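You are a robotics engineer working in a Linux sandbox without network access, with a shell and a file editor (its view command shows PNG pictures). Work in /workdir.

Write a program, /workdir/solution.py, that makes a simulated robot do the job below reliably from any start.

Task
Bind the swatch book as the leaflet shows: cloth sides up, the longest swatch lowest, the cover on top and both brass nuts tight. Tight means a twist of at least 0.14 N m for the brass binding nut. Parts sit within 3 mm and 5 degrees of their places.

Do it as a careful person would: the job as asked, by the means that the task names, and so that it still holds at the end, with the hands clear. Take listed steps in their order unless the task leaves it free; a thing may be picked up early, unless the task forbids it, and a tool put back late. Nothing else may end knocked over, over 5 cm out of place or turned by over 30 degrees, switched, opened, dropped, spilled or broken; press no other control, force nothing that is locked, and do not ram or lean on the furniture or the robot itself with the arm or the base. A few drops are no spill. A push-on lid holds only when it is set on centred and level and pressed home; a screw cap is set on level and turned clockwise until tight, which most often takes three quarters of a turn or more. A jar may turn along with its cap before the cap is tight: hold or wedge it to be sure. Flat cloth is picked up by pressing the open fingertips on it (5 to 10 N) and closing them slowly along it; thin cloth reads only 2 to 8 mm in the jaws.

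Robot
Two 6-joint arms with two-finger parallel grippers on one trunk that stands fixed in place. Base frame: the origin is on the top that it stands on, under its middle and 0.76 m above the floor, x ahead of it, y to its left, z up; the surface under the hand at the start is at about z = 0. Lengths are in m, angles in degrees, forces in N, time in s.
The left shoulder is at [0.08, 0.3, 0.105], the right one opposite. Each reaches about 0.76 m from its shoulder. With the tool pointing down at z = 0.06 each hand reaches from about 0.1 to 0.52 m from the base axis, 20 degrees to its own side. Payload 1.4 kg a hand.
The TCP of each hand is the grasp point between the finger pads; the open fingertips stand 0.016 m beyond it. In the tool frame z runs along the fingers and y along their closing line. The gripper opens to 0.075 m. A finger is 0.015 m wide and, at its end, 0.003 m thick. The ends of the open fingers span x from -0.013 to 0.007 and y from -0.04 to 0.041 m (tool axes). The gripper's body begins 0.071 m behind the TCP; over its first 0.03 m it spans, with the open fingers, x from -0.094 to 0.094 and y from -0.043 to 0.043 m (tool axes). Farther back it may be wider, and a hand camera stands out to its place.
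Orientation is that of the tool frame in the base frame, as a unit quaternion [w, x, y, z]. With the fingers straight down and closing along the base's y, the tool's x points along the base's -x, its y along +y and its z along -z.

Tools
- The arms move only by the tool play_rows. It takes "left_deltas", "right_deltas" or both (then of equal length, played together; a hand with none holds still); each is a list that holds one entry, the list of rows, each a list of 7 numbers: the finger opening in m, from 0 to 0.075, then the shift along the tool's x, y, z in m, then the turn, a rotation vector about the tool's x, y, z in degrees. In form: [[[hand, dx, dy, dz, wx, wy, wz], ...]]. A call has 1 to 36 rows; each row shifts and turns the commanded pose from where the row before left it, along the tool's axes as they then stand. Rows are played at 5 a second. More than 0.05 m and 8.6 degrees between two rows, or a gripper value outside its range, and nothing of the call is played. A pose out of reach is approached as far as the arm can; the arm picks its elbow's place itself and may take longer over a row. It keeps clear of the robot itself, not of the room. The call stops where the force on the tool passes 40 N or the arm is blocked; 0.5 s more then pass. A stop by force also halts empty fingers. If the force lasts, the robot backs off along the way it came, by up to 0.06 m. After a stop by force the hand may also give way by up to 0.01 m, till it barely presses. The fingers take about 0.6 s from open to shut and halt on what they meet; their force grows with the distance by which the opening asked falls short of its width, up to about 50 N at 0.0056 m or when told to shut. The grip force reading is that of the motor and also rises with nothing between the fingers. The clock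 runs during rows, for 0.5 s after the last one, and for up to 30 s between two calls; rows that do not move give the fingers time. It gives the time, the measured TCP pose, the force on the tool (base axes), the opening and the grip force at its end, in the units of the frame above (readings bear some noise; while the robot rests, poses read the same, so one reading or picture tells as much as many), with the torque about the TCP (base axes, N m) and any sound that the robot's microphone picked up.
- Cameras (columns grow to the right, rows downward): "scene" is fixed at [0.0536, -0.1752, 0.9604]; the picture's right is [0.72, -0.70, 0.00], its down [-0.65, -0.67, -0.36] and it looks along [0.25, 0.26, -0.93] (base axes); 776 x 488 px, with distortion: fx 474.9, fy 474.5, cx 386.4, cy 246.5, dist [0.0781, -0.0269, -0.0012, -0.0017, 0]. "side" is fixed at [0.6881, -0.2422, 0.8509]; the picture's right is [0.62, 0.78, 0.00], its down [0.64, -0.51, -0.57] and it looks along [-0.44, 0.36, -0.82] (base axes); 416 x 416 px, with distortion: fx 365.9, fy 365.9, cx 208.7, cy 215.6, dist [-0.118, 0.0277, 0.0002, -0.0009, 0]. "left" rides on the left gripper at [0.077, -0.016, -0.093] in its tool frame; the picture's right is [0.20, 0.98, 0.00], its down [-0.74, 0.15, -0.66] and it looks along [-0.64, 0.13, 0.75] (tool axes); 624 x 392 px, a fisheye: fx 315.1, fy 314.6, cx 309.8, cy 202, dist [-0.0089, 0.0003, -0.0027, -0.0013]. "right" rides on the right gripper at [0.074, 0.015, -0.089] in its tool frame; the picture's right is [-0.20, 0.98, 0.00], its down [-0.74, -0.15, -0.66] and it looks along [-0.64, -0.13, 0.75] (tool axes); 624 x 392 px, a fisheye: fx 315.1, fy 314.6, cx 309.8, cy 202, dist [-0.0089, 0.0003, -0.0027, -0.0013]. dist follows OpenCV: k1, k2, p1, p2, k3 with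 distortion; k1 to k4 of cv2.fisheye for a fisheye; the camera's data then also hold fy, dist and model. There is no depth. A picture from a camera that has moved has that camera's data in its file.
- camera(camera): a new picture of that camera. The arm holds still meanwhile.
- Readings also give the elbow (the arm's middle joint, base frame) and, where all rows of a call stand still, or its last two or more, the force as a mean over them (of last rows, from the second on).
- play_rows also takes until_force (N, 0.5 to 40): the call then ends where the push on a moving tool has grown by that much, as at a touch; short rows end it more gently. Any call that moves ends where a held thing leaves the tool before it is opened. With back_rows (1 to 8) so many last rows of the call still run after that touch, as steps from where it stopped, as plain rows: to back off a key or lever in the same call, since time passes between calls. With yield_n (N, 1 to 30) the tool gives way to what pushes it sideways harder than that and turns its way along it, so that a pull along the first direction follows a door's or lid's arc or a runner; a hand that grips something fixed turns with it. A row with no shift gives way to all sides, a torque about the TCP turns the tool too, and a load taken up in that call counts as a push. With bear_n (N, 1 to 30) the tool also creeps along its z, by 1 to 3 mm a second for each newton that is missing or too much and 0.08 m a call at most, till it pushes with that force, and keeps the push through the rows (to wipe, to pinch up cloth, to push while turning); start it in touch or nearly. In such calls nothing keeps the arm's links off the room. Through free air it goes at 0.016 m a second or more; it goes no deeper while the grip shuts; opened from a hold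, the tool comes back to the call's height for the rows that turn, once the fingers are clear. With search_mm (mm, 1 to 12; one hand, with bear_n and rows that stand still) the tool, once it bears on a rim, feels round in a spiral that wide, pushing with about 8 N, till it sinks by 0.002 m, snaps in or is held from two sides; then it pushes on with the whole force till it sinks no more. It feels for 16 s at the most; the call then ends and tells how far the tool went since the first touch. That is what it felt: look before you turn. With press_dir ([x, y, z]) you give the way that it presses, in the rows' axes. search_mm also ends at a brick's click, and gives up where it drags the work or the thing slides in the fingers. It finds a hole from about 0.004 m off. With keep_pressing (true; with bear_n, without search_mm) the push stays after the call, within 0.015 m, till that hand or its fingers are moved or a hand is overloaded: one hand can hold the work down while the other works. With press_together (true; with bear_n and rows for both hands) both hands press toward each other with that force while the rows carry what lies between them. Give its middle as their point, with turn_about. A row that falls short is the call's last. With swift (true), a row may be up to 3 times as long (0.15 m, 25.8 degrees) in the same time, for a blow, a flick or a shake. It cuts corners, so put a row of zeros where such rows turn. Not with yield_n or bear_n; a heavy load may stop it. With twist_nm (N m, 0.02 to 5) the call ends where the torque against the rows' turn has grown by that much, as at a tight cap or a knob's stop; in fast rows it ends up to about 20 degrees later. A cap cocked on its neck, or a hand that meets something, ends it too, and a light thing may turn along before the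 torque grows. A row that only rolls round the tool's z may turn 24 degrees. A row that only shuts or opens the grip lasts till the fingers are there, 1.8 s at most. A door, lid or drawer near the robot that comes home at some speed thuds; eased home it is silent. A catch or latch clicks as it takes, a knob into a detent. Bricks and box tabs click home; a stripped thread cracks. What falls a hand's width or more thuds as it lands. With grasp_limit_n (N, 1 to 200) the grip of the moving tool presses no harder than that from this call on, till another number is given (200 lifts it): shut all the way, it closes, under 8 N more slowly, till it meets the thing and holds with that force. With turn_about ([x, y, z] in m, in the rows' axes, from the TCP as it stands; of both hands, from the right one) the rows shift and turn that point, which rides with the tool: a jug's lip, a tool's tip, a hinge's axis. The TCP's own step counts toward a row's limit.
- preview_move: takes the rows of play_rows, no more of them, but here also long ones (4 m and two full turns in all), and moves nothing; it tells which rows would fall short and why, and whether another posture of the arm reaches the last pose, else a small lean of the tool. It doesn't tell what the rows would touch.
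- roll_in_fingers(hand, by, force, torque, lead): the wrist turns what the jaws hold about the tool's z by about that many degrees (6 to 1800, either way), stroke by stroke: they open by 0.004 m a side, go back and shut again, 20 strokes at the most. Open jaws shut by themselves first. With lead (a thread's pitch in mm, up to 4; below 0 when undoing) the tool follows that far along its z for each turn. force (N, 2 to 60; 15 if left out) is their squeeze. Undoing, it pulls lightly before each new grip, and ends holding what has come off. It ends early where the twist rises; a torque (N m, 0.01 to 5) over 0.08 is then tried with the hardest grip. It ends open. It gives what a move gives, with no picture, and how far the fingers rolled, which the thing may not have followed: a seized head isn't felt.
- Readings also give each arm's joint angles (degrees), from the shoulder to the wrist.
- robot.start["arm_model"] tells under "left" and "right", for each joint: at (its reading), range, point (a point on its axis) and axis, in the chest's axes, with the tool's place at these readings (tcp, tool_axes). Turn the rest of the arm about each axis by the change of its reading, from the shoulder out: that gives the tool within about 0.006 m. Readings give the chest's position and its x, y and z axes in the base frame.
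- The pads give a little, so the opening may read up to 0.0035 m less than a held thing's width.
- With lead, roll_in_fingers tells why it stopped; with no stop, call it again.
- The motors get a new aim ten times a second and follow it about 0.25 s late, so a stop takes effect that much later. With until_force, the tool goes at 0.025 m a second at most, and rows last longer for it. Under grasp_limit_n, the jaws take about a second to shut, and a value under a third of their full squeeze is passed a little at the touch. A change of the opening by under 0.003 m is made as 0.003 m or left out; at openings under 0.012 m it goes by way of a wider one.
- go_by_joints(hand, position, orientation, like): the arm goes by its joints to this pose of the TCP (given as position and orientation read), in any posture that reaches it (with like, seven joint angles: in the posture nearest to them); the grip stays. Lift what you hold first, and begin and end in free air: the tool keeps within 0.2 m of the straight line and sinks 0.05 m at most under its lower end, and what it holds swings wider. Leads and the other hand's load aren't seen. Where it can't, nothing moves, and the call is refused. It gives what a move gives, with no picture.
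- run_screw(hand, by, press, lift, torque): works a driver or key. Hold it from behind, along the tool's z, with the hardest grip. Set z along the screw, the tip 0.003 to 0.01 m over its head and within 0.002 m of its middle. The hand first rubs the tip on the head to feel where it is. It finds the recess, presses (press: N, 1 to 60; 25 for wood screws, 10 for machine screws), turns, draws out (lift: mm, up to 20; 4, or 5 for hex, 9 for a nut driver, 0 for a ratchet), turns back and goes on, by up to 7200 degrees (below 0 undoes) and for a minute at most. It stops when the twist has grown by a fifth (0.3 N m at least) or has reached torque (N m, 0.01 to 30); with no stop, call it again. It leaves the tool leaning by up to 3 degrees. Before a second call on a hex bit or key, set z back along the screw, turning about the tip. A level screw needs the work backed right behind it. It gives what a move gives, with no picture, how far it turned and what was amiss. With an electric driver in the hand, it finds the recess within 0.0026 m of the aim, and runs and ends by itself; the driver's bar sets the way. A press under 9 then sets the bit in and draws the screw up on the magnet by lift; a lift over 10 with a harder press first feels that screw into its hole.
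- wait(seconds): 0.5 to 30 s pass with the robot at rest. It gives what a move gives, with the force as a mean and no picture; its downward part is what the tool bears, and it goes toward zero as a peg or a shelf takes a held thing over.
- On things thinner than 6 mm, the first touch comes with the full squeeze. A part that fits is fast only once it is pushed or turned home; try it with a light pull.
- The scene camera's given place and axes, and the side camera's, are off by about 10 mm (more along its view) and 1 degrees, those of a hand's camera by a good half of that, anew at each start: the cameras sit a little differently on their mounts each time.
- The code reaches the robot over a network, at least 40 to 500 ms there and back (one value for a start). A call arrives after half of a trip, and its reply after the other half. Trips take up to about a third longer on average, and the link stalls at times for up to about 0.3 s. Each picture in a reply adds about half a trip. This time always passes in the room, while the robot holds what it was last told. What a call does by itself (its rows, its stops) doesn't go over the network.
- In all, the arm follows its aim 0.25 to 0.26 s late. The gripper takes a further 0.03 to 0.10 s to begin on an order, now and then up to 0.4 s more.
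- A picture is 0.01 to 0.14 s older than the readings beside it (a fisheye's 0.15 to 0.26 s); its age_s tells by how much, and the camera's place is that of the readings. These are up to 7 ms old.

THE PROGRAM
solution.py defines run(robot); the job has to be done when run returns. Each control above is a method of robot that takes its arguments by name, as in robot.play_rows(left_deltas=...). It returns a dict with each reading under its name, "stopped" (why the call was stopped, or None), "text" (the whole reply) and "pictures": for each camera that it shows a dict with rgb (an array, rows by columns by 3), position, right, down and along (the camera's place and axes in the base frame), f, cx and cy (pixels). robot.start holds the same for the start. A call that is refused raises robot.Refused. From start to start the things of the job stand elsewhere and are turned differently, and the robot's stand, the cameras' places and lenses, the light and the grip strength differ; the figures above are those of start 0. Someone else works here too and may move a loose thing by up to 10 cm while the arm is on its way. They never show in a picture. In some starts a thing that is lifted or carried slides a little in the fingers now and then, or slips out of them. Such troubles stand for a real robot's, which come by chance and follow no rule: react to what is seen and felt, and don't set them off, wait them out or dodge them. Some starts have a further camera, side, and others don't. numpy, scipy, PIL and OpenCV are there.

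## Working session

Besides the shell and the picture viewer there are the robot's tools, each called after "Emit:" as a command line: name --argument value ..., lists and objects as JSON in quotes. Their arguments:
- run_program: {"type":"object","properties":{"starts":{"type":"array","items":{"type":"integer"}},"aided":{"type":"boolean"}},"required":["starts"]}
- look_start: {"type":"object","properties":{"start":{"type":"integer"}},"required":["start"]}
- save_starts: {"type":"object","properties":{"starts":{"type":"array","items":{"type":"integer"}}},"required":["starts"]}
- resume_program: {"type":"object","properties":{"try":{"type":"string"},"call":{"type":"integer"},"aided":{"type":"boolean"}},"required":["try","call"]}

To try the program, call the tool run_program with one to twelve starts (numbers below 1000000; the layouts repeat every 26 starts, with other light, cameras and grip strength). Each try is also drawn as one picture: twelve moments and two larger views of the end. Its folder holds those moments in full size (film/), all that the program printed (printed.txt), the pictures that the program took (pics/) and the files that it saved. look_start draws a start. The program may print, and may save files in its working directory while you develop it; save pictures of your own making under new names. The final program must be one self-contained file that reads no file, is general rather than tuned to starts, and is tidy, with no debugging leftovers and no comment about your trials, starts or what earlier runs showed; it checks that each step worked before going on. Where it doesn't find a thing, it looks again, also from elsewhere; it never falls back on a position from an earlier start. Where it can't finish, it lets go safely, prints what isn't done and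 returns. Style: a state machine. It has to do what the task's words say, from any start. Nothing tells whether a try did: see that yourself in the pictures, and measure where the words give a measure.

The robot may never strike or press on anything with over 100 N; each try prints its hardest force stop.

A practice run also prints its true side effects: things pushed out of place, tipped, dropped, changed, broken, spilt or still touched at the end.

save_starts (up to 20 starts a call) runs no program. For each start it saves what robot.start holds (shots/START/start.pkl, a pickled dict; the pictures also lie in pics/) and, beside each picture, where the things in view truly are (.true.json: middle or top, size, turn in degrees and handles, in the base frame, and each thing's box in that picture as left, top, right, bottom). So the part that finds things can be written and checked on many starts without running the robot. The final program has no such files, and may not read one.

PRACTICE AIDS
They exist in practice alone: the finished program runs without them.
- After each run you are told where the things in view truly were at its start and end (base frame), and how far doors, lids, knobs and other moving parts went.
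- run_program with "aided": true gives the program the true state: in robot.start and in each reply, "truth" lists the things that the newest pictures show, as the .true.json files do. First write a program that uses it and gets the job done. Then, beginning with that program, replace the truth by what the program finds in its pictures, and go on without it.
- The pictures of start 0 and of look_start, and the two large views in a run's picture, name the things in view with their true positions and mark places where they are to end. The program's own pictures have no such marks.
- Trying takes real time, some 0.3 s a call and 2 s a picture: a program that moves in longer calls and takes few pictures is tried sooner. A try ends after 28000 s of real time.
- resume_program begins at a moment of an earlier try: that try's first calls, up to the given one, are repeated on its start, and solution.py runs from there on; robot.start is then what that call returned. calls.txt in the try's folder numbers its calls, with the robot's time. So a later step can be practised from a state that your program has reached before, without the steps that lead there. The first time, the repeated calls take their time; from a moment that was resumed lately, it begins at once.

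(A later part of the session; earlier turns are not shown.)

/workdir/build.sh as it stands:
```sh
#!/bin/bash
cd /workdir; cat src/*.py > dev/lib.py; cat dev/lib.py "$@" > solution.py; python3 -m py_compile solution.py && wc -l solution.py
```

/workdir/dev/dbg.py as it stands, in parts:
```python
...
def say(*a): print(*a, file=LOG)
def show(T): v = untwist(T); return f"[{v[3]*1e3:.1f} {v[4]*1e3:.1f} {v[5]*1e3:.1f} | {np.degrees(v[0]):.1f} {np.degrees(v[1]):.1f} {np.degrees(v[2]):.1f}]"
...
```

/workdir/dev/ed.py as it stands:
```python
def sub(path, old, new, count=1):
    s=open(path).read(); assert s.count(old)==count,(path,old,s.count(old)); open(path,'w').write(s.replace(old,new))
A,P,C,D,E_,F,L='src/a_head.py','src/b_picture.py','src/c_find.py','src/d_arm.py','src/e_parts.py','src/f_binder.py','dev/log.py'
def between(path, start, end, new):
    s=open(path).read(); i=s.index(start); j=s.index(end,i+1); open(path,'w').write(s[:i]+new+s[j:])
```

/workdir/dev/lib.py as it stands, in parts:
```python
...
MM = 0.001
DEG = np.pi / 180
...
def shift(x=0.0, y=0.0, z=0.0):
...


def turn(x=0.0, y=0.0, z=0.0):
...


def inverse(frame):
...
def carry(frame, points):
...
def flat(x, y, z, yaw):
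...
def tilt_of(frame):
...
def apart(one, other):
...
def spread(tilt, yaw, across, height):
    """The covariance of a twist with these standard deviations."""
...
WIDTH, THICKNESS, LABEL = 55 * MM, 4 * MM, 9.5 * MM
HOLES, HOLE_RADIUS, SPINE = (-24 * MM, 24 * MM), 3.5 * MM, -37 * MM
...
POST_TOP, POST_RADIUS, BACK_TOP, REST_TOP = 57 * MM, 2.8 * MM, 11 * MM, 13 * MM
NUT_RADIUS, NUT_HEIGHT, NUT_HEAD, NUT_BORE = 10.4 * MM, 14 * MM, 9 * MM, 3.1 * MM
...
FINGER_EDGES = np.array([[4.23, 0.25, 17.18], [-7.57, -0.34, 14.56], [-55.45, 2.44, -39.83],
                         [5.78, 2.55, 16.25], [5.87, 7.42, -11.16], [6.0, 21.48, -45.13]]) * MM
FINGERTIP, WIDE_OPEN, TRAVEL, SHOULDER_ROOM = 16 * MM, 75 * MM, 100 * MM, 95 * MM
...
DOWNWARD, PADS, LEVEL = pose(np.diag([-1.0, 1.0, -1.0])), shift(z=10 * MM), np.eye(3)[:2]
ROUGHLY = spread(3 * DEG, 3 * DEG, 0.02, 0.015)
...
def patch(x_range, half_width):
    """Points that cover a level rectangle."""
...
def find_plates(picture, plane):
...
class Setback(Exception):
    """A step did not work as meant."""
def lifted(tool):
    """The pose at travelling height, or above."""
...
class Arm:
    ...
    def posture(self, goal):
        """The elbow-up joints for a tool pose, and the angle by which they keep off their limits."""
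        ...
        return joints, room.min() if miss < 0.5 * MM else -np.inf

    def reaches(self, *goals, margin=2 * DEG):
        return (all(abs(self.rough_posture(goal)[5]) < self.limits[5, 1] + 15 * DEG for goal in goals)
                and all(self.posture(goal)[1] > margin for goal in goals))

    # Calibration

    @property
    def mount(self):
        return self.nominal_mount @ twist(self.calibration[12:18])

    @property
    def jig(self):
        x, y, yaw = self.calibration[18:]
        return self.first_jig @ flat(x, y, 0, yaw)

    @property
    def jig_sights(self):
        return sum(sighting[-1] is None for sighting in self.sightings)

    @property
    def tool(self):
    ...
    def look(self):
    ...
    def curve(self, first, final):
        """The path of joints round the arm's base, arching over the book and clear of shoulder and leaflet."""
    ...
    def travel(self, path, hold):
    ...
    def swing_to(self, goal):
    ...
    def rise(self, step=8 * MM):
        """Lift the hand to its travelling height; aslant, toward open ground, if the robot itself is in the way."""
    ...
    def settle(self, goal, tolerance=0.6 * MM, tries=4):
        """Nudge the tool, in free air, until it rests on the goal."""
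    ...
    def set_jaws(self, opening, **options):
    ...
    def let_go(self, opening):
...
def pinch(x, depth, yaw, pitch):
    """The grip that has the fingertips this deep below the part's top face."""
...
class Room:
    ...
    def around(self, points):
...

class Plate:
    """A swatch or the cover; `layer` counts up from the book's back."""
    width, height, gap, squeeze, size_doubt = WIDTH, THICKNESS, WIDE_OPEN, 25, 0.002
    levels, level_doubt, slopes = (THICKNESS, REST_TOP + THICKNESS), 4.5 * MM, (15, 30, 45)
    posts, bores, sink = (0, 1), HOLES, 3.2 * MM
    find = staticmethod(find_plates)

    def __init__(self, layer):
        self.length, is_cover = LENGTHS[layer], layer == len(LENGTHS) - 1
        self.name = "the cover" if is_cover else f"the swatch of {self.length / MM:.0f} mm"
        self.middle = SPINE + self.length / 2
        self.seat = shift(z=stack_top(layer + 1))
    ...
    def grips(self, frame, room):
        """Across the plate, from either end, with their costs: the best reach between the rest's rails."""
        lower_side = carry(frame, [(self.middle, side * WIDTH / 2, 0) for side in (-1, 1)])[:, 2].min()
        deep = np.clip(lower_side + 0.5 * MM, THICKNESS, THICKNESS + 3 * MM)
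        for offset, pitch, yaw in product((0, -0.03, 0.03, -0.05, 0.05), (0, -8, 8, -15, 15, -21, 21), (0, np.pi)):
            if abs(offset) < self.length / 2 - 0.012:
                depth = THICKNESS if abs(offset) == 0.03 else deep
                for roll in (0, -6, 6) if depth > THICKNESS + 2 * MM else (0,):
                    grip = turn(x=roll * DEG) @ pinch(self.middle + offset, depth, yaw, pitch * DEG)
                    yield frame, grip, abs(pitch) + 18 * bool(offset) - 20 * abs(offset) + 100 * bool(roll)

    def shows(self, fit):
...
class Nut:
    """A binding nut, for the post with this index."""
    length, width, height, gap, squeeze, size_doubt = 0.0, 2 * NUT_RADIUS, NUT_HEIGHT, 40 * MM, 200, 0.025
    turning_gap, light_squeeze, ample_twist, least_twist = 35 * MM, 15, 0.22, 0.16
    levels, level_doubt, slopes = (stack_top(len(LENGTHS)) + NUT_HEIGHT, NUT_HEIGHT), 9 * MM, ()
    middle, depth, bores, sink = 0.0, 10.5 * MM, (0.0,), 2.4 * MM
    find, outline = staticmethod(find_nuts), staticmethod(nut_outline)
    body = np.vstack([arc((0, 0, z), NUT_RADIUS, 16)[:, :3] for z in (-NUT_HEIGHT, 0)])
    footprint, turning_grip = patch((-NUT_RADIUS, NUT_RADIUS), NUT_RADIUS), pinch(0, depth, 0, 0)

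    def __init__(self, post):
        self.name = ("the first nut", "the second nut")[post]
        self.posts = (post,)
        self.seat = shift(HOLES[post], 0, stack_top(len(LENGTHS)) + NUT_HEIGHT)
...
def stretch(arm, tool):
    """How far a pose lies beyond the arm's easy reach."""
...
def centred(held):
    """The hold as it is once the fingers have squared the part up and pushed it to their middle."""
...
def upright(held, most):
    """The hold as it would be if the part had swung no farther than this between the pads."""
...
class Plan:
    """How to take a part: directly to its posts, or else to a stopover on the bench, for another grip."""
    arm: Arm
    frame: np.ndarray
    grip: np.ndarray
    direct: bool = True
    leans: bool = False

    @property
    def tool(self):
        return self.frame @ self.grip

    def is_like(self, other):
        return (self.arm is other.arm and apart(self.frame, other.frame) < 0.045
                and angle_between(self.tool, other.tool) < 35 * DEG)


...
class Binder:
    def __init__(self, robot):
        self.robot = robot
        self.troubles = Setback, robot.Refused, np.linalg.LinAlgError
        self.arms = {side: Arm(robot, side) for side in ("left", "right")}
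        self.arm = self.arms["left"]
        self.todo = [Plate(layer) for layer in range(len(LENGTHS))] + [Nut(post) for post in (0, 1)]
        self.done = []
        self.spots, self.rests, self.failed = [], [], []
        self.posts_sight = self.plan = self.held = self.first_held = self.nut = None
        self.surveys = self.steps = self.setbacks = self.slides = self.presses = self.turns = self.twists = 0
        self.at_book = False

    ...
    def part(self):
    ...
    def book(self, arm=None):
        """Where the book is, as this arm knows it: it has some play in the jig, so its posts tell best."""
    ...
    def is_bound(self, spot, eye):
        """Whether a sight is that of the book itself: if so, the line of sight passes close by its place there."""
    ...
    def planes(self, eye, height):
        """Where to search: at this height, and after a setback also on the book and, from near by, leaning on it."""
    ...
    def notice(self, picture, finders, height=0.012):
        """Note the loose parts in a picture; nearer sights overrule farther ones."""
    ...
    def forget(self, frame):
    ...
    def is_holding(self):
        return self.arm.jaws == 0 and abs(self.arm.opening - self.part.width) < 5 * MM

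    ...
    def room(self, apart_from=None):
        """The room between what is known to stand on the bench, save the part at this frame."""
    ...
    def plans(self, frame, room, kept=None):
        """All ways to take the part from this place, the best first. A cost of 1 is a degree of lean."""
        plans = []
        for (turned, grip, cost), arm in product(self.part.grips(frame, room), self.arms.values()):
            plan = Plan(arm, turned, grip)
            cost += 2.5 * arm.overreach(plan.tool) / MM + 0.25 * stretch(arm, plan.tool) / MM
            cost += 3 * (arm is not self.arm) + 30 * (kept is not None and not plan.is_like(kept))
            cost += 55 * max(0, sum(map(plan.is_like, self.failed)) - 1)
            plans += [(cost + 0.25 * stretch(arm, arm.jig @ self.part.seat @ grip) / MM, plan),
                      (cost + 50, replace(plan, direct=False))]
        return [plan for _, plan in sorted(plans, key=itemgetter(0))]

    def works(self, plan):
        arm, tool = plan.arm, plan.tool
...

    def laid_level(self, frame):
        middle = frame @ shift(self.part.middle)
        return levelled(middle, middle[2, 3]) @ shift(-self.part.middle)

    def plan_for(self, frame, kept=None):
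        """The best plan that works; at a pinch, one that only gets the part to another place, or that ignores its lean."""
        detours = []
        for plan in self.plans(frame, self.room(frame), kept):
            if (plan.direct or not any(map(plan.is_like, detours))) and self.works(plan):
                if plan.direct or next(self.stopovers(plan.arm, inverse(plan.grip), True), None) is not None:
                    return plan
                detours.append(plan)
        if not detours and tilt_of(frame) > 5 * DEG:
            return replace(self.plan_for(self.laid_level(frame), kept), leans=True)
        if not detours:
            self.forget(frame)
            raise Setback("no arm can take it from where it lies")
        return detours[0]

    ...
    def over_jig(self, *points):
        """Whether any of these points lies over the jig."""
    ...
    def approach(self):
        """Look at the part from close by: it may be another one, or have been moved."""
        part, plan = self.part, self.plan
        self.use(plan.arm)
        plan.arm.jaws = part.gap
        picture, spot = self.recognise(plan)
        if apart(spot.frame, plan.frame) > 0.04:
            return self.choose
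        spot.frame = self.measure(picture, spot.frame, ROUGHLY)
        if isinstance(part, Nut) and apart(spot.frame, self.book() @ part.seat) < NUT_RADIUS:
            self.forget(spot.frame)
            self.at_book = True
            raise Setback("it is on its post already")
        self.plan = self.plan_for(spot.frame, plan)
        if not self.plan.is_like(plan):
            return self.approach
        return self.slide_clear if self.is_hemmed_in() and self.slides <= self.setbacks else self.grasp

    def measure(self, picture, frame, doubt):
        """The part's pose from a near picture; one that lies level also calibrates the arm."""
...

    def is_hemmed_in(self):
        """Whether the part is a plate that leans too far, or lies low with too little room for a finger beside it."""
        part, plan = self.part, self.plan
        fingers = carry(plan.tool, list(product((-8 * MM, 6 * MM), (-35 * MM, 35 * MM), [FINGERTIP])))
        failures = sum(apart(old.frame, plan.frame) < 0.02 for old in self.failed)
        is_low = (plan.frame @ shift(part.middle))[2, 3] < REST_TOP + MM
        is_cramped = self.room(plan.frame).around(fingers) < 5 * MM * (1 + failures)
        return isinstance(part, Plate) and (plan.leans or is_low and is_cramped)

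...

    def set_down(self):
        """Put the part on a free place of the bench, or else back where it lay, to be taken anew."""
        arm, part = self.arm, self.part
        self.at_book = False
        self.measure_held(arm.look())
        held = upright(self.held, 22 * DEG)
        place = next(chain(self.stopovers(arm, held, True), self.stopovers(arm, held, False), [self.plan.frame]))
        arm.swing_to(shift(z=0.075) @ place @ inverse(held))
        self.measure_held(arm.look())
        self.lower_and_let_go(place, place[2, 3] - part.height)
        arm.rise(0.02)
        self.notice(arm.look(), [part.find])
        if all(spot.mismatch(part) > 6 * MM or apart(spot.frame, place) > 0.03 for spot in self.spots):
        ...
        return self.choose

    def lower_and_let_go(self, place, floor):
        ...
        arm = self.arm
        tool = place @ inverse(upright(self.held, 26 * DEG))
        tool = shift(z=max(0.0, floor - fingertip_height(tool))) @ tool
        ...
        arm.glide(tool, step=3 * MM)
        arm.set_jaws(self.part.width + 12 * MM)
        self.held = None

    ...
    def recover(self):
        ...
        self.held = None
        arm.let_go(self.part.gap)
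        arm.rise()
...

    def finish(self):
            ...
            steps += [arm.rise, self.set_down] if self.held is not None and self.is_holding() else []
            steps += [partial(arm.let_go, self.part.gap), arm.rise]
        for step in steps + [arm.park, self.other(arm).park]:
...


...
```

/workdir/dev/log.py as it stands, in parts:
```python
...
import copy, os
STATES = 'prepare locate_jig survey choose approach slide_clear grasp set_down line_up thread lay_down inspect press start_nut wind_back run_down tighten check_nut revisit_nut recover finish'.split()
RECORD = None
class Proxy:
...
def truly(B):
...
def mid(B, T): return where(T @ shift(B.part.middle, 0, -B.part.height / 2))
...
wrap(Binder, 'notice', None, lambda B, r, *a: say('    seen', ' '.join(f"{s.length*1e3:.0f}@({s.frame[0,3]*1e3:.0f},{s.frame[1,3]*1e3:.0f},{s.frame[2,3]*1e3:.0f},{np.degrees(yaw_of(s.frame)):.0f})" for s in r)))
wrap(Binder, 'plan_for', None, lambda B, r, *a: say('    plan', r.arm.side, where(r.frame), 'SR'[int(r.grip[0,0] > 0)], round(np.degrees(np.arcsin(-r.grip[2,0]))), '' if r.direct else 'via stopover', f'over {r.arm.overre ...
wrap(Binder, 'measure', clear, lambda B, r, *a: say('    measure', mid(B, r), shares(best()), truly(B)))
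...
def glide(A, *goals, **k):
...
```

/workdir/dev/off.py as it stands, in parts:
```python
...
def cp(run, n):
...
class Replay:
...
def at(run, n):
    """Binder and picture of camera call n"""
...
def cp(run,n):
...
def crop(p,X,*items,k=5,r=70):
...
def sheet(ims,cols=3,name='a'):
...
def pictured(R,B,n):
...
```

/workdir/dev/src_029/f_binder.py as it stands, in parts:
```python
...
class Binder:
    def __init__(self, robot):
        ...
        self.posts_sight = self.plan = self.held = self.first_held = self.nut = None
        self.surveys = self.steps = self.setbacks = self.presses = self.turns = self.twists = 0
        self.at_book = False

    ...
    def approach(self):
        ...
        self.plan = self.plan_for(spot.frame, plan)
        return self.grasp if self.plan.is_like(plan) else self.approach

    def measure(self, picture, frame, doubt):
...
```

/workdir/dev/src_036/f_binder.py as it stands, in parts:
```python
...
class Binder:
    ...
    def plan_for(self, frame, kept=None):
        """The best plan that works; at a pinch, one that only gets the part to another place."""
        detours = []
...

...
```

View /workdir/v/a.png

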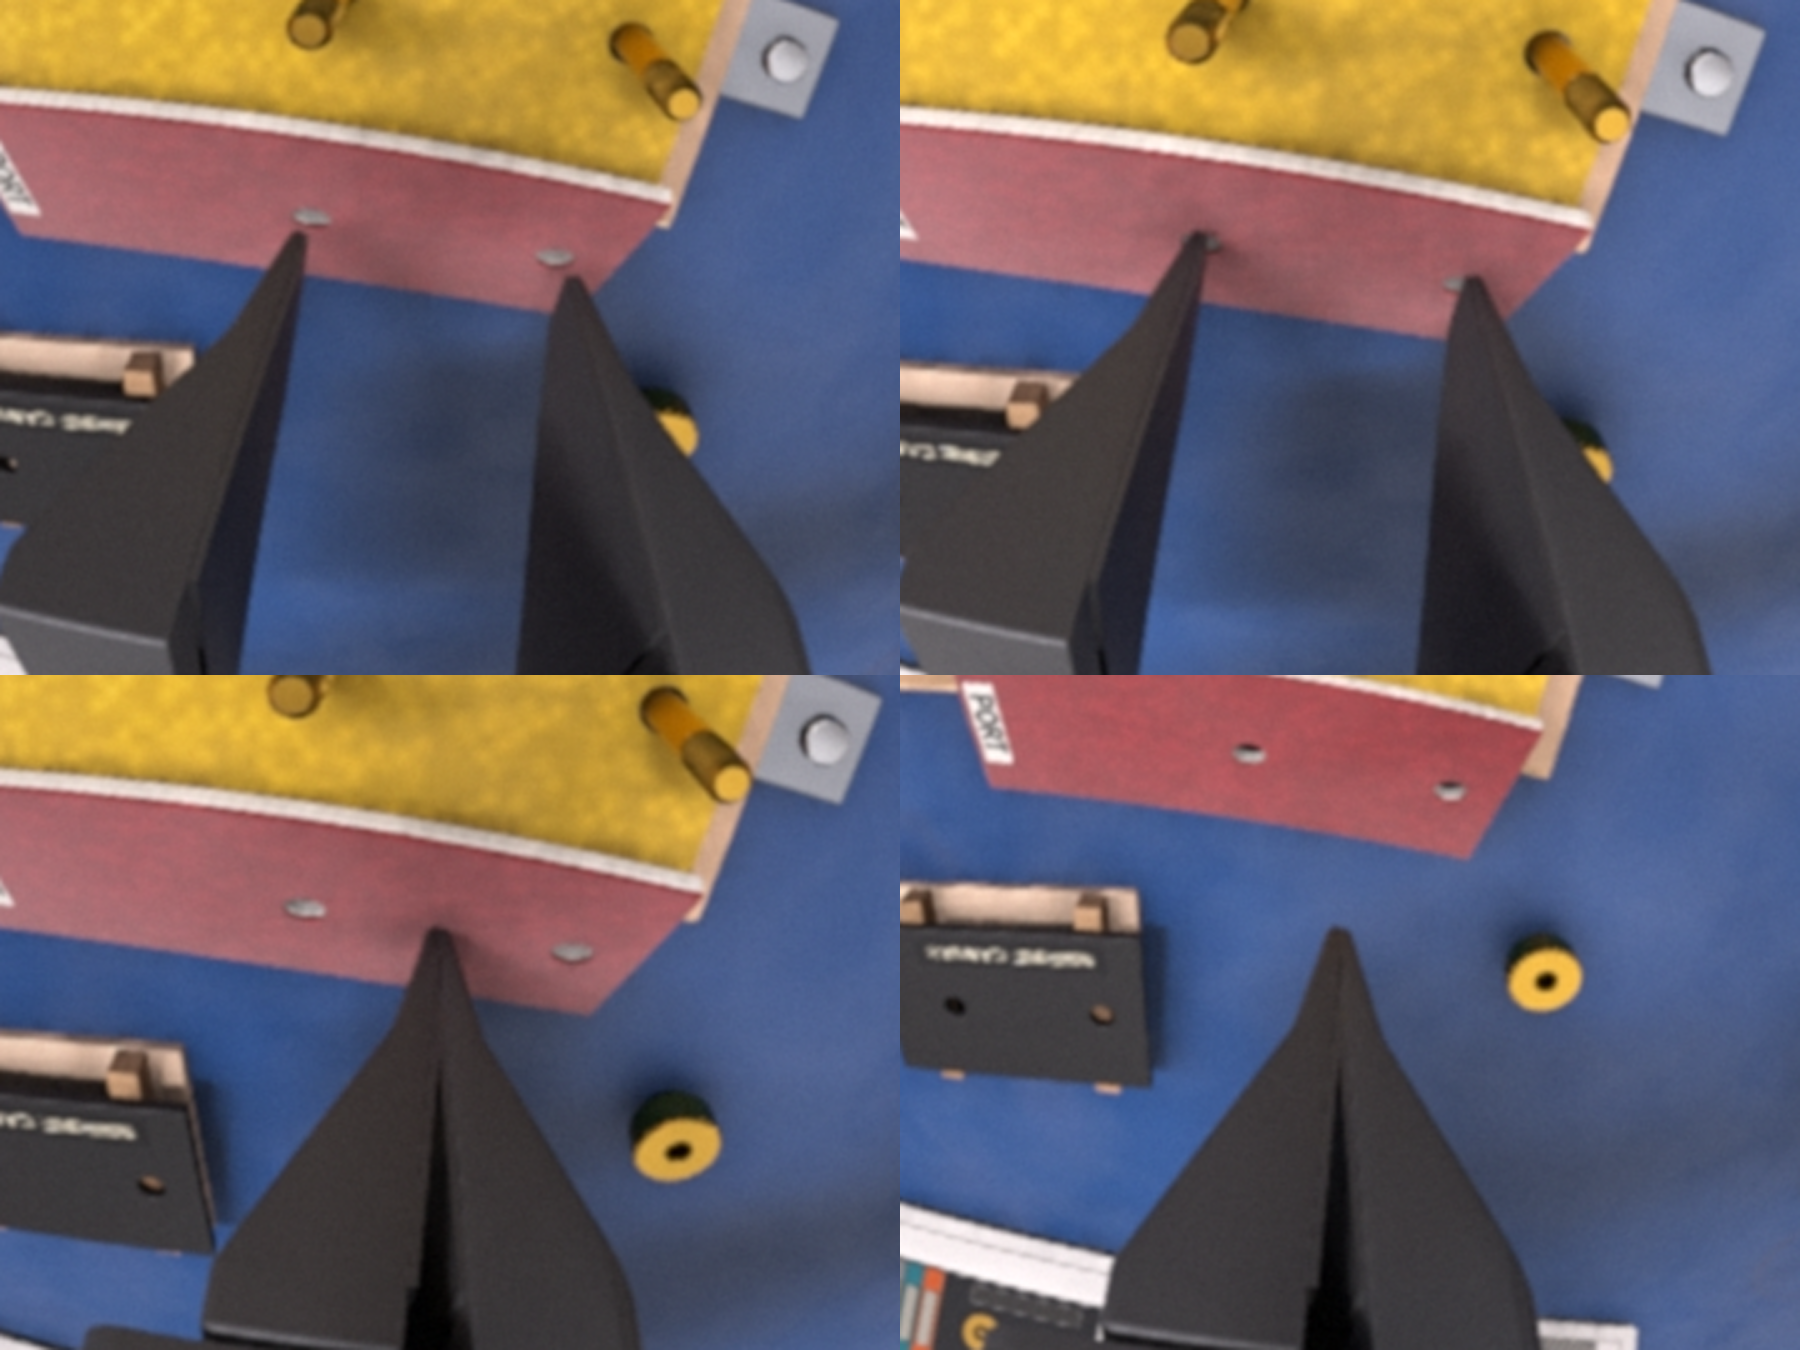

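```bash
cd /workdir && cat > /tmp/t2.py <<'EOF'
exec(open('/workdir/dev/off.py').read())
name,B,_=cp('036_start32',161)
import sys
run=sys.argv[1]
R=Replay(run); B.robot=Proxy(R,0)
print([(x[0],x[1]) for x in R.R])
cams=[x[0] for x in R.R if x[1]=='camera']
ims=[]
frame=None
for n in cams[:3]:
    p=pictured(R,B,n); part=B.part; a=B.arm
    if frame is None:
        B.spots=[]; B.setbacks=1
        frame=[s for s in B.notice(p,[find_plates]) if abs(s.length-part.length)<.012][0].frame
    frame=B.measure(p,frame,ROUGHLY)
    g=inverse(p.eye)@frame
    print(n,a.opening,'holes in tool',carry(a.mount@g,[(h,0,0) for h in HOLES])*1e3)
    ims.append(crop(p,carry(g,(0,0,0)),(part.outline,g),(partial(finger_outline,a.opening),inverse(a.mount)),k=6,r=80))
sheet(ims[1:],2)
EOF
python3 /tmp/t2.py 040_start32
```

```text
[(162, 'play_rows'), (163, 'play_rows'), (164, 'play_rows'), (165, 'camera'), (166, 'play_rows'), (167, 'camera'), (168, 'play_rows'), (169, 'play_rows'), (170, 'play_rows'), (171, 'play_rows'), (172, 'play_rows'), (173, 'play_rows'), (174, 'camera'), (175, 'play_rows'), (176, 'camera'), (177, 'play_rows'), (178, 'camera'), (179, 'play_rows'), (180, 'camera')]
    seen 97@(347,359,17,-68) 122@(318,113,32,-91)
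    measure (325.6 88.3 16.8 yaw -91.0 tilt 31.5 -0.6) spine:18/18 near:37/37 far:34/34 hole 0:20/20 hole 1:19/20 end:14/14 TRUE(327 86 17 yaw -90 tilt 34)
165 0.075 holes in tool [[-25.52  31.23  80.09]
 [-25.09 -16.77  80.2 ]]
    measure (325.5 87.8 16.7 yaw -91.0 tilt 31.6 -0.7) spine:13/13 near:37/37 far:32/32 hole 0:20/20 hole 1:19/20 end:13/14 TRUE(327 86 17 yaw -90 tilt 34)
167 0.045 holes in tool [[ -1.38  24.53  32.45]
 [ -1.27 -23.47  32.45]]
    measure (325.4 87.6 16.5 yaw -91.1 tilt 31.3 -0.6) spine:13/13 near:37/37 far:30/30 hole 0:6/6 hole 1:2/4 end:12/14 TRUE(327 86 17 yaw -90 tilt 33)
174 0.045 holes in tool [[  0.53  24.19  20.37]
 [  0.56 -23.81  20.53]]
```

View /workdir/v/a.png

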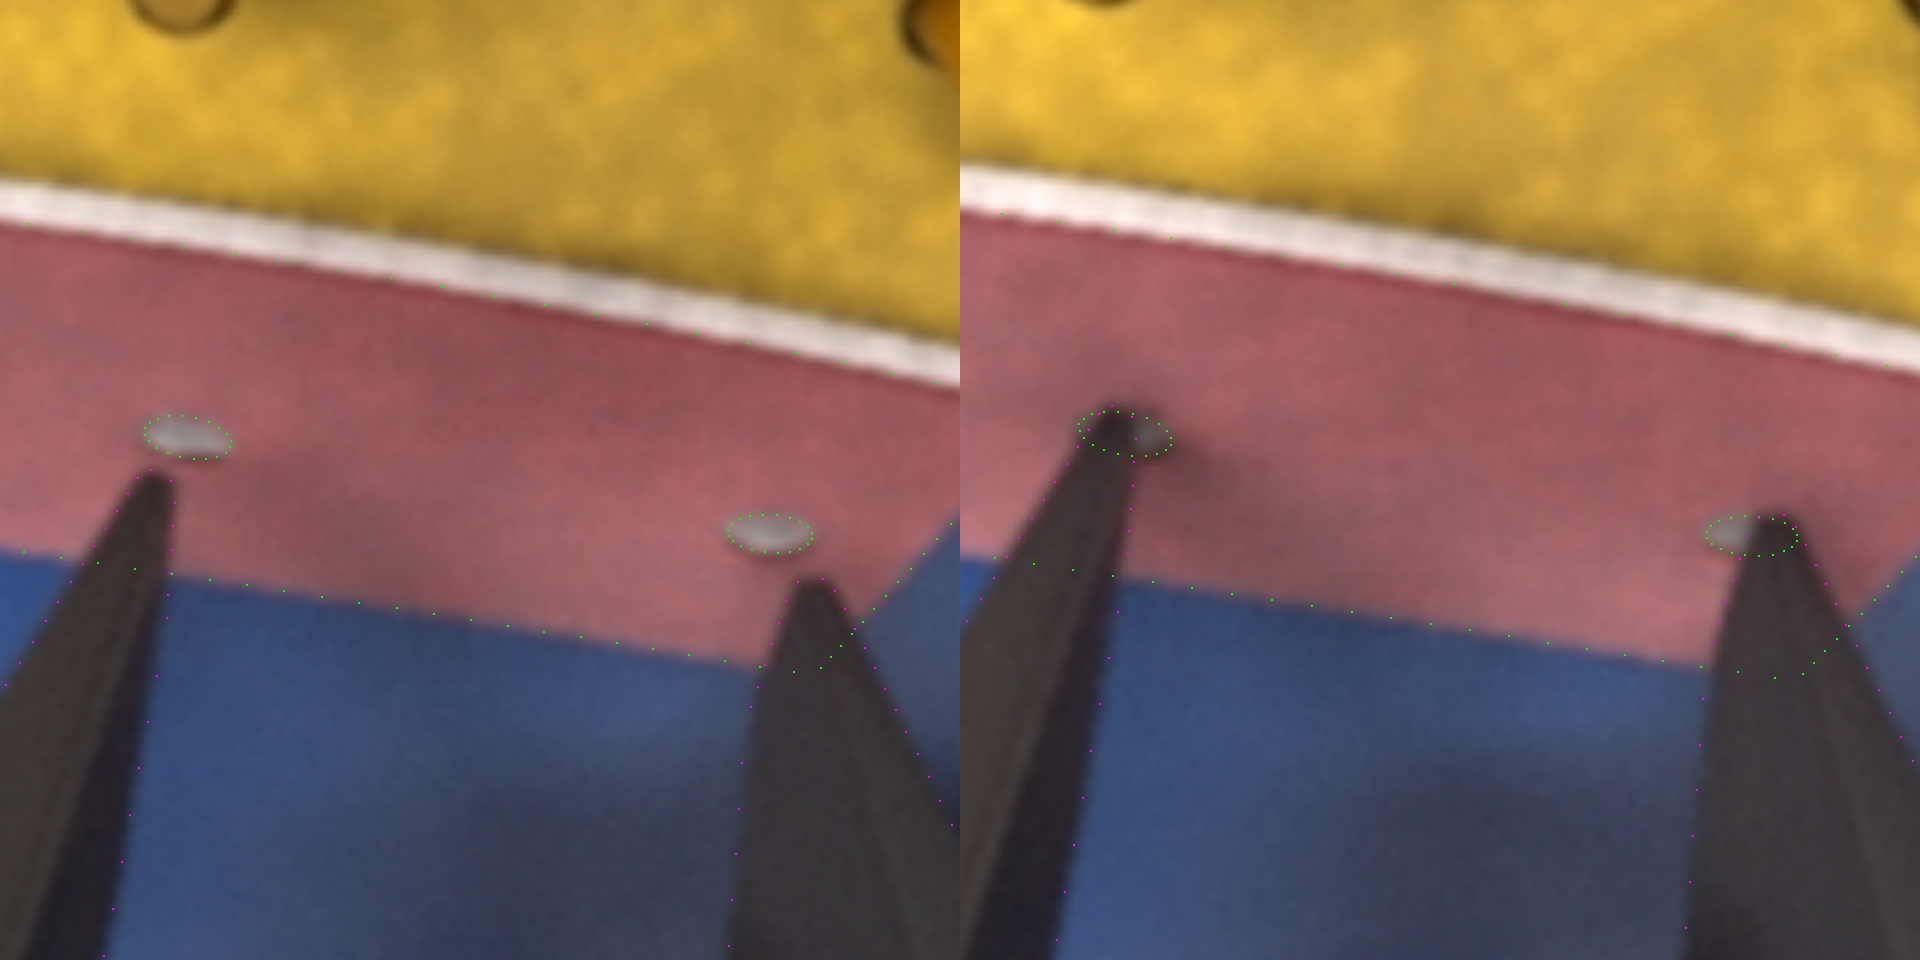

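```bash
cd /workdir && cat > /tmp/tail_x.py <<'EOF'
RESUME='/workdir/runs/036_start32/cp/161.pkl'
def true_plate(B):
    p=B.arm.look()
    say('   ', truly(B)); return p
def hook(pitch,y=0):
    return flat(0,y,0,np.pi/2)@DOWNWARD@turn(y=pitch*DEG)@shift(*-FINGER_EDGES[0]*(1,0,1))
def experiments(B):
    arm=B.arm; arm.let_go(.075); arm.rise(); part=B.part
    try:
        arm.swing_to(flat(.30,.11,.10,0)@DOWNWARD)
        p=true_plate(B); B.spots=[]
        s=[s for s in B.notice(p,[find_plates]) if abs(s.length-part.length)<.012][0]
        frame=B.measure(p,s.frame,ROUGHLY)
        for y in (0.0,0.0015,-0.0015,.003):
            grip=hook(-30,y)
            arm.jaws=.045
            arm.travel(arm.curve(arm.joints,arm.posture(shift(z=.03)@frame@grip)[0])+[arm.posture(shift(z=.014)@frame@grip)[0]],2)
            frame=B.measure(arm.look(),frame,spread(DEG, DEG, 4 * MM, 2 * MM))
            arm.glide(shift(z=.005)@frame@grip,step=.004); arm.settle(shift(z=.004)@frame@grip)
            arm.glide(shift(z=-.007)@frame@grip,step=.002); say('down',y,show(inverse(frame@grip)@arm.tool),arm.force,arm.opening); true_plate(B)
            arm.set_jaws(0.0,grasp_limit_n=25); say('shut',show(inverse(frame@grip)@arm.tool),arm.force,arm.opening); true_plate(B)
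            arm.glide(shift(z=.01)@arm.tool,shift(.01,0,.06)@arm.tool,step=.01); say('lifted',arm.opening); true_plate(B)
            if arm.opening>.03:
                arm.swing_to(flat(.2,.2,.11,0)@DOWNWARD); say('carried',arm.opening); true_plate(B); break
    except Setback as e: say('END',e)
    B.steps=1000; B.todo=[]; return B.finish
experiments.__name__='recover'; Binder.recover=experiments
Binder.finish=lambda B:None
EOF
./build.sh dev/dbg.py dev/log.py /tmp/tail_x.py
```

```text
1987 solution.py
```

Emit:
resume_program --try "036_start32" --call 161 --aided true

```text
start 32: the program ran to its end; ended at 357 s after 19 calls; force stops 0; side effects: wj swatch red is still touched; picture: runs/041_start32/film.png
truly, at the start (base frame, m): blue canvas swatch middle [0.37, -0.21, 0.015], turned -109.0 degrees; beige canvas swatch middle [0.193, 0.281, 0.015], turned -68.0 degrees; green canvas swatch middle [0.429, 0.377, 0.015], turned -68.0 degrees; yellow canvas swatch middle [0.209, -0.155, 0.015], turned -109.0 degrees; red canvas swatch middle [0.272, 0.313, 0.015], turned -68.0 degrees; grey canvas swatch middle [0.451, -0.237, 0.015], turned -109.0 degrees; teal canvas swatch middle [0.29, -0.182, 0.015], turned -109.0 degrees; orange canvas swatch middle [0.35, 0.345, 0.015], turned -68.0 degrees; swatch book cover middle [0.415, 0.027, 0.015], turned -84.0 degrees; brass binding nut middle [0.132, 0.077, 0.007], turned 136.0 degrees; brass binding nut middle [0.378, 0.181, 0.007], turned -71.0 degrees; swatch rest middle [0.311, 0.329, 0.007], turned -68.0 degrees; rain hood middle [0.36, -0.4, 0.016], turned 0.0 degrees; swatch rest middle [0.33, -0.196, 0.007], turned -109.0 degrees; cracked louver middle [0.23, -0.41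, 0.017], turned 0.0 degrees; knurled hood nut middle [0.5, -0.49, 0.012], turned 0.0 degrees
truly, at the end (base frame, m): blue canvas swatch middle [0.281, 0.063, 0.013], turned -90.0 degrees; beige canvas swatch middle [0.28, 0.069, 0.017], turned -90.0 degrees; green canvas swatch middle [0.28, 0.074, 0.021], turned -90.0 degrees; yellow canvas swatch middle [0.279, 0.079, 0.025], turned -90.0 degrees; red canvas swatch middle [0.195, 0.168, 0.092], turned -90.0 degrees; grey canvas swatch middle [0.451, -0.238, 0.015], turned -109.0 degrees; teal canvas swatch middle [0.29, -0.183, 0.015], turned -109.0 degrees; orange canvas swatch middle [0.35, 0.345, 0.015], turned -68.0 degrees; swatch book cover middle [0.415, 0.027, 0.015], turned -84.0 degrees; brass binding nut middle [0.132, 0.077, 0.007], turned 136.0 degrees; brass binding nut middle [0.378, 0.181, 0.007], turned -71.0 degrees; swatch book back middle [0.28, 0.061, 0.031], turned -90.0 degrees; swatch rest middle [0.311, 0.329, 0.007], turned -68.0 degrees; cracked louver middle [0.23, -0.41, 0.017], turned 0.0 degrees; scrap tray middle [0.215, -0.56, 0.014], turned 0.0 degrees; swatch rest middle [0.415, 0.027, 0.007], turned -84.0 degrees
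```

```bash
cd /workdir; cat runs/041_start32/log.txt; ls runs/041_start32/pics | grep png | tr '\n' ' '
```

```text
    TRUE(327 86 17 yaw -90 tilt 34)
    seen 97@(348,358,17,-68) 122@(318,113,32,-91)
    measure (325.6 87.8 17.0 yaw -91.0 tilt 31.5 -0.5) spine:18/18 near:37/37 far:34/34 hole 0:19/20 hole 1:20/20 end:14/14 TRUE(327 86 17 yaw -90 tilt 34)
    measure (325.5 87.7 16.5 yaw -91.0 tilt 31.6 -0.8) spine:15/15 near:37/37 far:32/32 hole 0:20/20 hole 1:18/20 end:14/14 TRUE(327 86 17 yaw -90 tilt 34)
    settled [-0.2 -0.5 0.3 | 0.0 -0.1 0.1] trim [-0.17  0.13 -0.38  0.4  -0.18 -0.04]
down 0.0 [-1.1 -1.1 1.9 | 0.1 -0.4 0.1] [ 3.3 -1.3  3.8] 0.0449
    TRUE(327 86 17 yaw -90 tilt 33)
shut [-1.0 -1.5 2.2 | 0.4 -0.3 0.2] [ 2.63 -1.43  4.51] 0.0395
    TRUE(327 85 17 yaw -91 tilt 33)
lifted 0.0395
    TRUE(336 84 72 yaw -91 tilt 33)
carried 0.0395
    TRUE(195 168 92 yaw -90 tilt 30)
END 356.6 180 previews 0 todo 0
199_left.png 201_left.png 209_left.png 211_left.png 213_left.png 215_left.png 
```

```bash
cd /workdir && cp -r src dev/src_041 && cat > /tmp/p1.py <<'EOF'
exec(open('/workdir/dev/ed.py').read())
# parts
sub(E_,'''class Plate:
    """A swatch or the cover; `layer` counts up from the book's back."""
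    width, height, gap, squeeze, size_doubt = WIDTH, THICKNESS, WIDE_OPEN, 25, 0.002
''','''class Web:
    """What lies between a plate's holes. A corner of either fingertip fits into them, and needs no room beside it."""
    width, gap, lean = 41 * MM, 45 * MM, 16 * DEG

    @staticmethod
    def grips(frame):
        for yaw, pitch in product((-90, 90), (20, 30, 40)):
            grip = turn(z=yaw * DEG) @ DOWNWARD @ turn(y=-pitch * DEG) @ shift(*-FINGER_EDGES[0] * (1, 0, 1))
            if (tilt := tilt_of(frame @ grip @ DOWNWARD) / DEG) < 32:
                yield frame, grip, 60 + tilt + 0.5 * abs(pitch - 30)


class Plate:
    """A swatch or the cover; `layer` counts up from the book's back."""
    width, height, gap, lean, squeeze, size_doubt = WIDTH, THICKNESS, WIDE_OPEN, 26 * DEG, 25, 0.002
''')
sub(E_,'''        """Across the plate, from either end, with their costs: the best reach between the rest's rails."""
        lower_side = carry(frame, [(self.middle, side * WIDTH / 2, 0) for side in (-1, 1)])[:, 2].min()
        deep = np.clip(lower_side + 0.5 * MM, THICKNESS, THICKNESS + 3 * MM)
        for offset, pitch, yaw in product((0, -0.03, 0.03, -0.05, 0.05), (0, -8, 8, -15, 15, -21, 21), (0, np.pi)):
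            if abs(offset) < self.length / 2 - 0.012:
                depth = THICKNESS if abs(offset) == 0.03 else deep
                for roll in (0, -6, 6) if depth > THICKNESS + 2 * MM else (0,):
                    grip = turn(x=roll * DEG) @ pinch(self.middle + offset, depth, yaw, pitch * DEG)
                    yield frame, grip, abs(pitch) + 18 * bool(offset) - 20 * abs(offset) + 100 * bool(roll)
''','''        """Across the plate or else by its web, with their costs: the best reach between the rest's rails."""
        sides = carry(frame, [(self.middle, side * WIDTH / 2, 0) for side in (-1, 1)])[:, 2]
        deep = np.clip(sides.min() + 0.5 * MM, THICKNESS, THICKNESS + 3 * MM)
        for offset in (offset for offset in (0, -0.03, 0.03, -0.05, 0.05) if abs(offset) < self.length / 2 - 0.012):
            x, depth = self.middle + offset, THICKNESS if abs(offset) == 0.03 else deep
            fingers = carry(frame, list(product((x - 8 * MM, x + 8 * MM), (-37 * MM, 37 * MM), [0])))
            cramped = sides.min() < REST_TOP - 3 * MM and room.around(fingers) < 5 * MM
            rolls = (0, -6, 6) if depth > THICKNESS + 2 * MM else (0,)
            for pitch, yaw, roll in product((0, -8, 8, -15, 15, -21, 21), (0, np.pi), rolls):
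                cost = abs(pitch) + 18 * bool(offset) - 20 * abs(offset) + 100 * bool(roll) + 150 * cramped
                yield frame, turn(x=roll * DEG) @ pinch(x, depth, yaw, pitch * DEG), cost
        yield from Web.grips(frame)
''')
sub(E_,'''    length, width, height, gap, squeeze, size_doubt = 0.0, 2 * NUT_RADIUS, NUT_HEIGHT, 40 * MM, 200, 0.025
    turning_gap, light_squeeze''','''    width, height, gap, lean, squeeze, size_doubt = 2 * NUT_RADIUS, NUT_HEIGHT, 40 * MM, 26 * DEG, 200, 0.025
    turning_gap, light_squeeze''')
sub(E_,'''    middle, depth, bores, sink = 0.0, 10.5 * MM, (0.0,), 2.4 * MM''','''    length, middle, depth, bores, sink = 0.0, 0.0, 10.5 * MM, (0.0,), 2.4 * MM''')
sub(E_,'''    leans: bool = False
''','')
sub(E_,'''    def is_like(self, other):''','''    @property
    def by_web(self):
        """Whether the fingers close along the part, not across it."""
        return abs(self.grip[1, 1]) < 0.5

    def is_like(self, other):''')
# binder
sub(F,'self.surveys = self.steps = self.setbacks = self.slides = self.presses','self.surveys = self.steps = self.setbacks = self.presses')
sub(F,'self.steps = self.setbacks = self.slides = self.presses','self.steps = self.setbacks = self.presses')
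sub(F,'''    @property
    def layers(self):''','''    @property
    def handle(self):
        """What the fingers close on."""
        return Web if self.plan and self.plan.by_web else self.part

    @property
    def layers(self):''')
sub(F,'abs(self.arm.opening - self.part.width) < 5 * MM','abs(self.arm.opening - self.handle.width) < 5 * MM')
sub(F,'''        plans = []
        for (turned, grip, cost), arm in product(self.part.grips(frame, room), self.arms.values()):
''','''        plans, failed_here = [], [old for old in self.failed if apart(old.frame, frame) < 0.02]
        for (turned, grip, cost), arm in product(self.part.grips(frame, room), self.arms.values()):
''')
sub(F,'''            cost += 55 * max(0, sum(map(plan.is_like, self.failed)) - 1)
            plans += [(cost + 0.25 * stretch(arm, arm.jig @ self.part.seat @ grip) / MM, plan),
                      (cost + 50, replace(plan, direct=False))]
''','''            cost += 55 * max(0, sum(map(plan.is_like, self.failed)) - 1)
            cost += 50 * sum(old.by_web == plan.by_web for old in failed_here)
            plans.append((cost + 50, replace(plan, direct=False)))
            if not plan.by_web:
                plans.append((cost + 0.25 * stretch(arm, arm.jig @ self.part.seat @ grip) / MM, plan))
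''')
between(F,'    def laid_level(self, frame):','    def plan_for(','')
sub(F,'"""The best plan that works; at a pinch, one that only gets the part to another place, or that ignores its lean."""','"""The best plan that works; at a pinch, one that only gets the part to another place."""')
sub(F,'''        if not detours and tilt_of(frame) > 5 * DEG:
            return replace(self.plan_for(self.laid_level(frame), kept), leans=True)
''','')
sub(F,'''        if not self.plan.is_like(plan):
            return self.approach
        return self.slide_clear if self.is_hemmed_in() and self.slides <= self.setbacks else self.grasp
''','''        return self.grasp if self.plan.is_like(plan) else self.approach
''')
between(F,'    def is_hemmed_in(self):','    def set_down(self):','''    def reach_for(self, frame):
        """Bring the open fingers round the part, or press their corners into its holes."""
        arm, tool = self.arm, frame @ self.plan.grip
        if self.plan.by_web:
            arm.glide(shift(z=5 * MM) @ tool, step=4 * MM)
            arm.settle(shift(z=4 * MM) @ tool)
            arm.glide(shift(z=-7 * MM) @ tool, step=2 * MM)
        else:
            arm.jaws = min(arm.jaws, WIDTH + 9 * MM) if self.setbacks else arm.jaws
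            arm.glide(frame @ shift(z=0.012) @ self.plan.grip, tool, step=4 * MM)
            arm.settle(tool, 1.2 * MM, 2)

    def grasp(self):
        arm, part, plan = self.arm, self.part, self.plan
        above, close = (arm.posture(shift(z=height) @ plan.tool)[0] for height in (0.035, 0.018))
        arm.jaws = self.handle.gap
        arm.travel(arm.curve(arm.joints, above) + [close], 2)
        frame = self.measure(arm.look(), plan.frame, spread(DEG, DEG, 4 * MM, 2 * MM))
        self.reach_for(frame)
        self.forget(frame)
        arm.set_jaws(0.0, grasp_limit_n=part.squeeze)
        if not self.is_holding():
            raise Setback("the fingers did not close on it")
        held = inverse(arm.tool) @ frame
        self.held = self.first_held = held if plan.by_web else centred(held)
        arm.load = carry(self.held, part.body)
        if isinstance(part, Plate) and frame[2, 3] > REST_TOP and not self.over_jig(*carry(frame, part.body)):
            self.rests.append(carry(frame @ shift(part.middle), patch((-0.04, 0.04), 0.042)))
        arm.glide(shift(z=0.01) @ arm.tool, lifted(arm.tool), step=0.015)
        return self.line_up if plan.direct else self.set_down

''')
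sub(F,'held = upright(self.held, 22 * DEG)','held = upright(self.held, self.handle.lean - 4 * DEG)')
sub(F,'inverse(upright(self.held, 26 * DEG))','inverse(upright(self.held, self.handle.lean))')
sub(F,'arm.set_jaws(self.part.width + 12 * MM)','arm.set_jaws(min(self.handle.width + 12 * MM, self.handle.gap))')
sub(F,'arm.let_go(self.part.gap)','arm.let_go(self.handle.gap)')
sub(F,'partial(arm.let_go, self.part.gap)','partial(arm.let_go, self.handle.gap)')
EOF
python3 /tmp/p1.py; sed -i 's/approach slide_clear grasp/approach grasp/' dev/log.py; sed -i "s/'' if r.direct else 'via stopover'/'' if r.direct else 'by web' if r.by_web else 'via stopover'/" dev/log.py
cat > /tmp/t1.py <<'EOF'
exec(open('/workdir/dev/off.py').read())
import time
name,B0,_=cp('036_start32',161)
def get(run,n):
    if run[:3] in('039','040','041'):
        R=Replay(run); B0.robot=Proxy(R,0); B0.setbacks=1; return B0,pictured(R,B0,n)
    return at(run,n)
for run,n in [('040_start32',165),('040_start32',167),('041_start32',165),('037_start32',181),('037_start32',207),('037_start32',215),('037_start32',242),('037_start32',245),('036_start167',222),('036_start32',164)]:
    B,p=get(run,n); B.setbacks=max(1,B.setbacks); B.spots=[]
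    print(run,n,truly(B))
    t=time.time()
    for pl in B.planes(p.eye,.012):
        for s in find_plates(p,pl):
            if apart(s.frame,B.book())<.1: print('   ',f'{np.degrees(tilt_of(pl)):.0f}',f'{s.length*1e3:.0f}',mid(B,s.frame),f'{s.score:.0f}',B.is_bound(s,p.eye))
EOF
python3 /tmp/t1.py
```

```text
040_start32 165 TRUE(327 86 17 yaw -90 tilt 34)
    0 149 (281.1 91.0 15.5 yaw -90.8 tilt 1.0 -0.5) 69 True
    0 142 (279.5 87.8 25.1 yaw -90.9 tilt 0.1 -0.2) 80 True
    15 142 (278.4 87.9 24.5 yaw -90.8 tilt 8.1 -0.6) 66 True
    30 122 (316.2 84.7 30.3 yaw -91.3 tilt 30.9 -0.2) 51 False
040_start32 167 TRUE(327 86 17 yaw -90 tilt 34)
    30 118 (316.6 82.9 30.7 yaw -91.0 tilt 32.0 -0.7) 46 False
041_start32 165 TRUE(327 86 17 yaw -90 tilt 34)
    0 142 (279.5 87.2 25.2 yaw -90.9 tilt -0.1 -0.2) 78 True
    15 140 (278.3 87.2 24.9 yaw -90.9 tilt 8.1 -0.5) 64 True
    30 122 (316.1 84.1 30.6 yaw -91.4 tilt 30.8 -0.2) 51 False
037_start32 181 TRUE(334 85 10 yaw -90 tilt 16)
    0 122 (333.0 87.6 11.6 yaw -90.7 tilt -0.4 1.1) 45 False
    0 nan (278.8 87.6 25.2 yaw -91.2 tilt 0.2 0.2) 64 True
    15 nan (279.1 87.8 20.4 yaw -90.3 tilt 16.0 1.4) 39 True
    30 129 (333.5 86.1 10.2 yaw -90.7 tilt 19.1 0.7) 58 False
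037_start32 207 TRUE(334 85 10 yaw -90 tilt 16)
    0 126 (330.7 85.2 8.1 yaw -91.4 tilt 1.7 1.7) 60 False
    0 nan (277.8 86.6 25.6 yaw -91.7 tilt -0.5 -0.2) 55 True
    15 126 (330.9 85.4 13.5 yaw -91.3 tilt 12.6 1.5) 59 False
    15 nan (278.4 89.5 31.0 yaw -93.7 tilt 15.9 -6.4) 34 True
    30 129 (332.4 85.1 10.8 yaw -91.1 tilt 18.0 0.0) 70 False
    30 nan (279.1 88.0 32.4 yaw -91.8 tilt 25.7 -2.6) 44 True
037_start32 215 TRUE(336 85 8 yaw -90 tilt 14)
    0 126 (335.1 88.2 10.4 yaw -90.6 tilt 2.9 0.4) 50 False
    0 nan (278.5 88.0 25.1 yaw -91.2 tilt 0.3 0.4) 62 True
    0 nan (278.6 88.0 25.2 yaw -91.2 tilt 0.2 0.4) 62 True
    15 nan (284.7 95.2 36.4 yaw -92.8 tilt -7.5 -1.6) 38 True
    15 128 (335.4 89.3 14.5 yaw -90.7 tilt 13.9 -1.3) 47 False
    15 nan (284.2 93.2 28.2 yaw -90.1 tilt 12.5 1.9) 37 True
    30 129 (335.6 87.6 9.8 yaw -90.7 tilt 18.0 -0.2) 58 False
037_start32 242 TRUE(336 85 8 yaw -90 tilt 14)
    0 130 (332.5 88.4 10.0 yaw -90.5 tilt 4.1 2.6) 54 False
    15 128 (332.4 83.6 15.5 yaw -90.6 tilt 12.7 2.7) 60 False
    30 128 (334.7 86.1 12.2 yaw -90.1 tilt 19.0 1.5) 58 False
037_start32 245 TRUE(336 85 8 yaw -90 tilt 14)
    30 124 (334.9 81.8 13.6 yaw -91.2 tilt 20.6 3.3) 41 False
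036_start167 222 TRUE(330 141 23 yaw -95 tilt 30)
    15 120 (278.6 137.2 38.3 yaw -92.1 tilt 11.9 -4.6) 45 False
    30 122 (329.3 141.5 22.1 yaw -94.0 tilt 27.7 0.7) 46 False
036_start32 164 TRUE(330 84 16 yaw -90 tilt 31)
    30 128 (327.5 86.4 19.9 yaw -91.4 tilt 30.2 -0.5) 63 False
    30 120 (277.6 92.1 45.2 yaw -91.4 tilt 25.6 -0.7) 47 True
```

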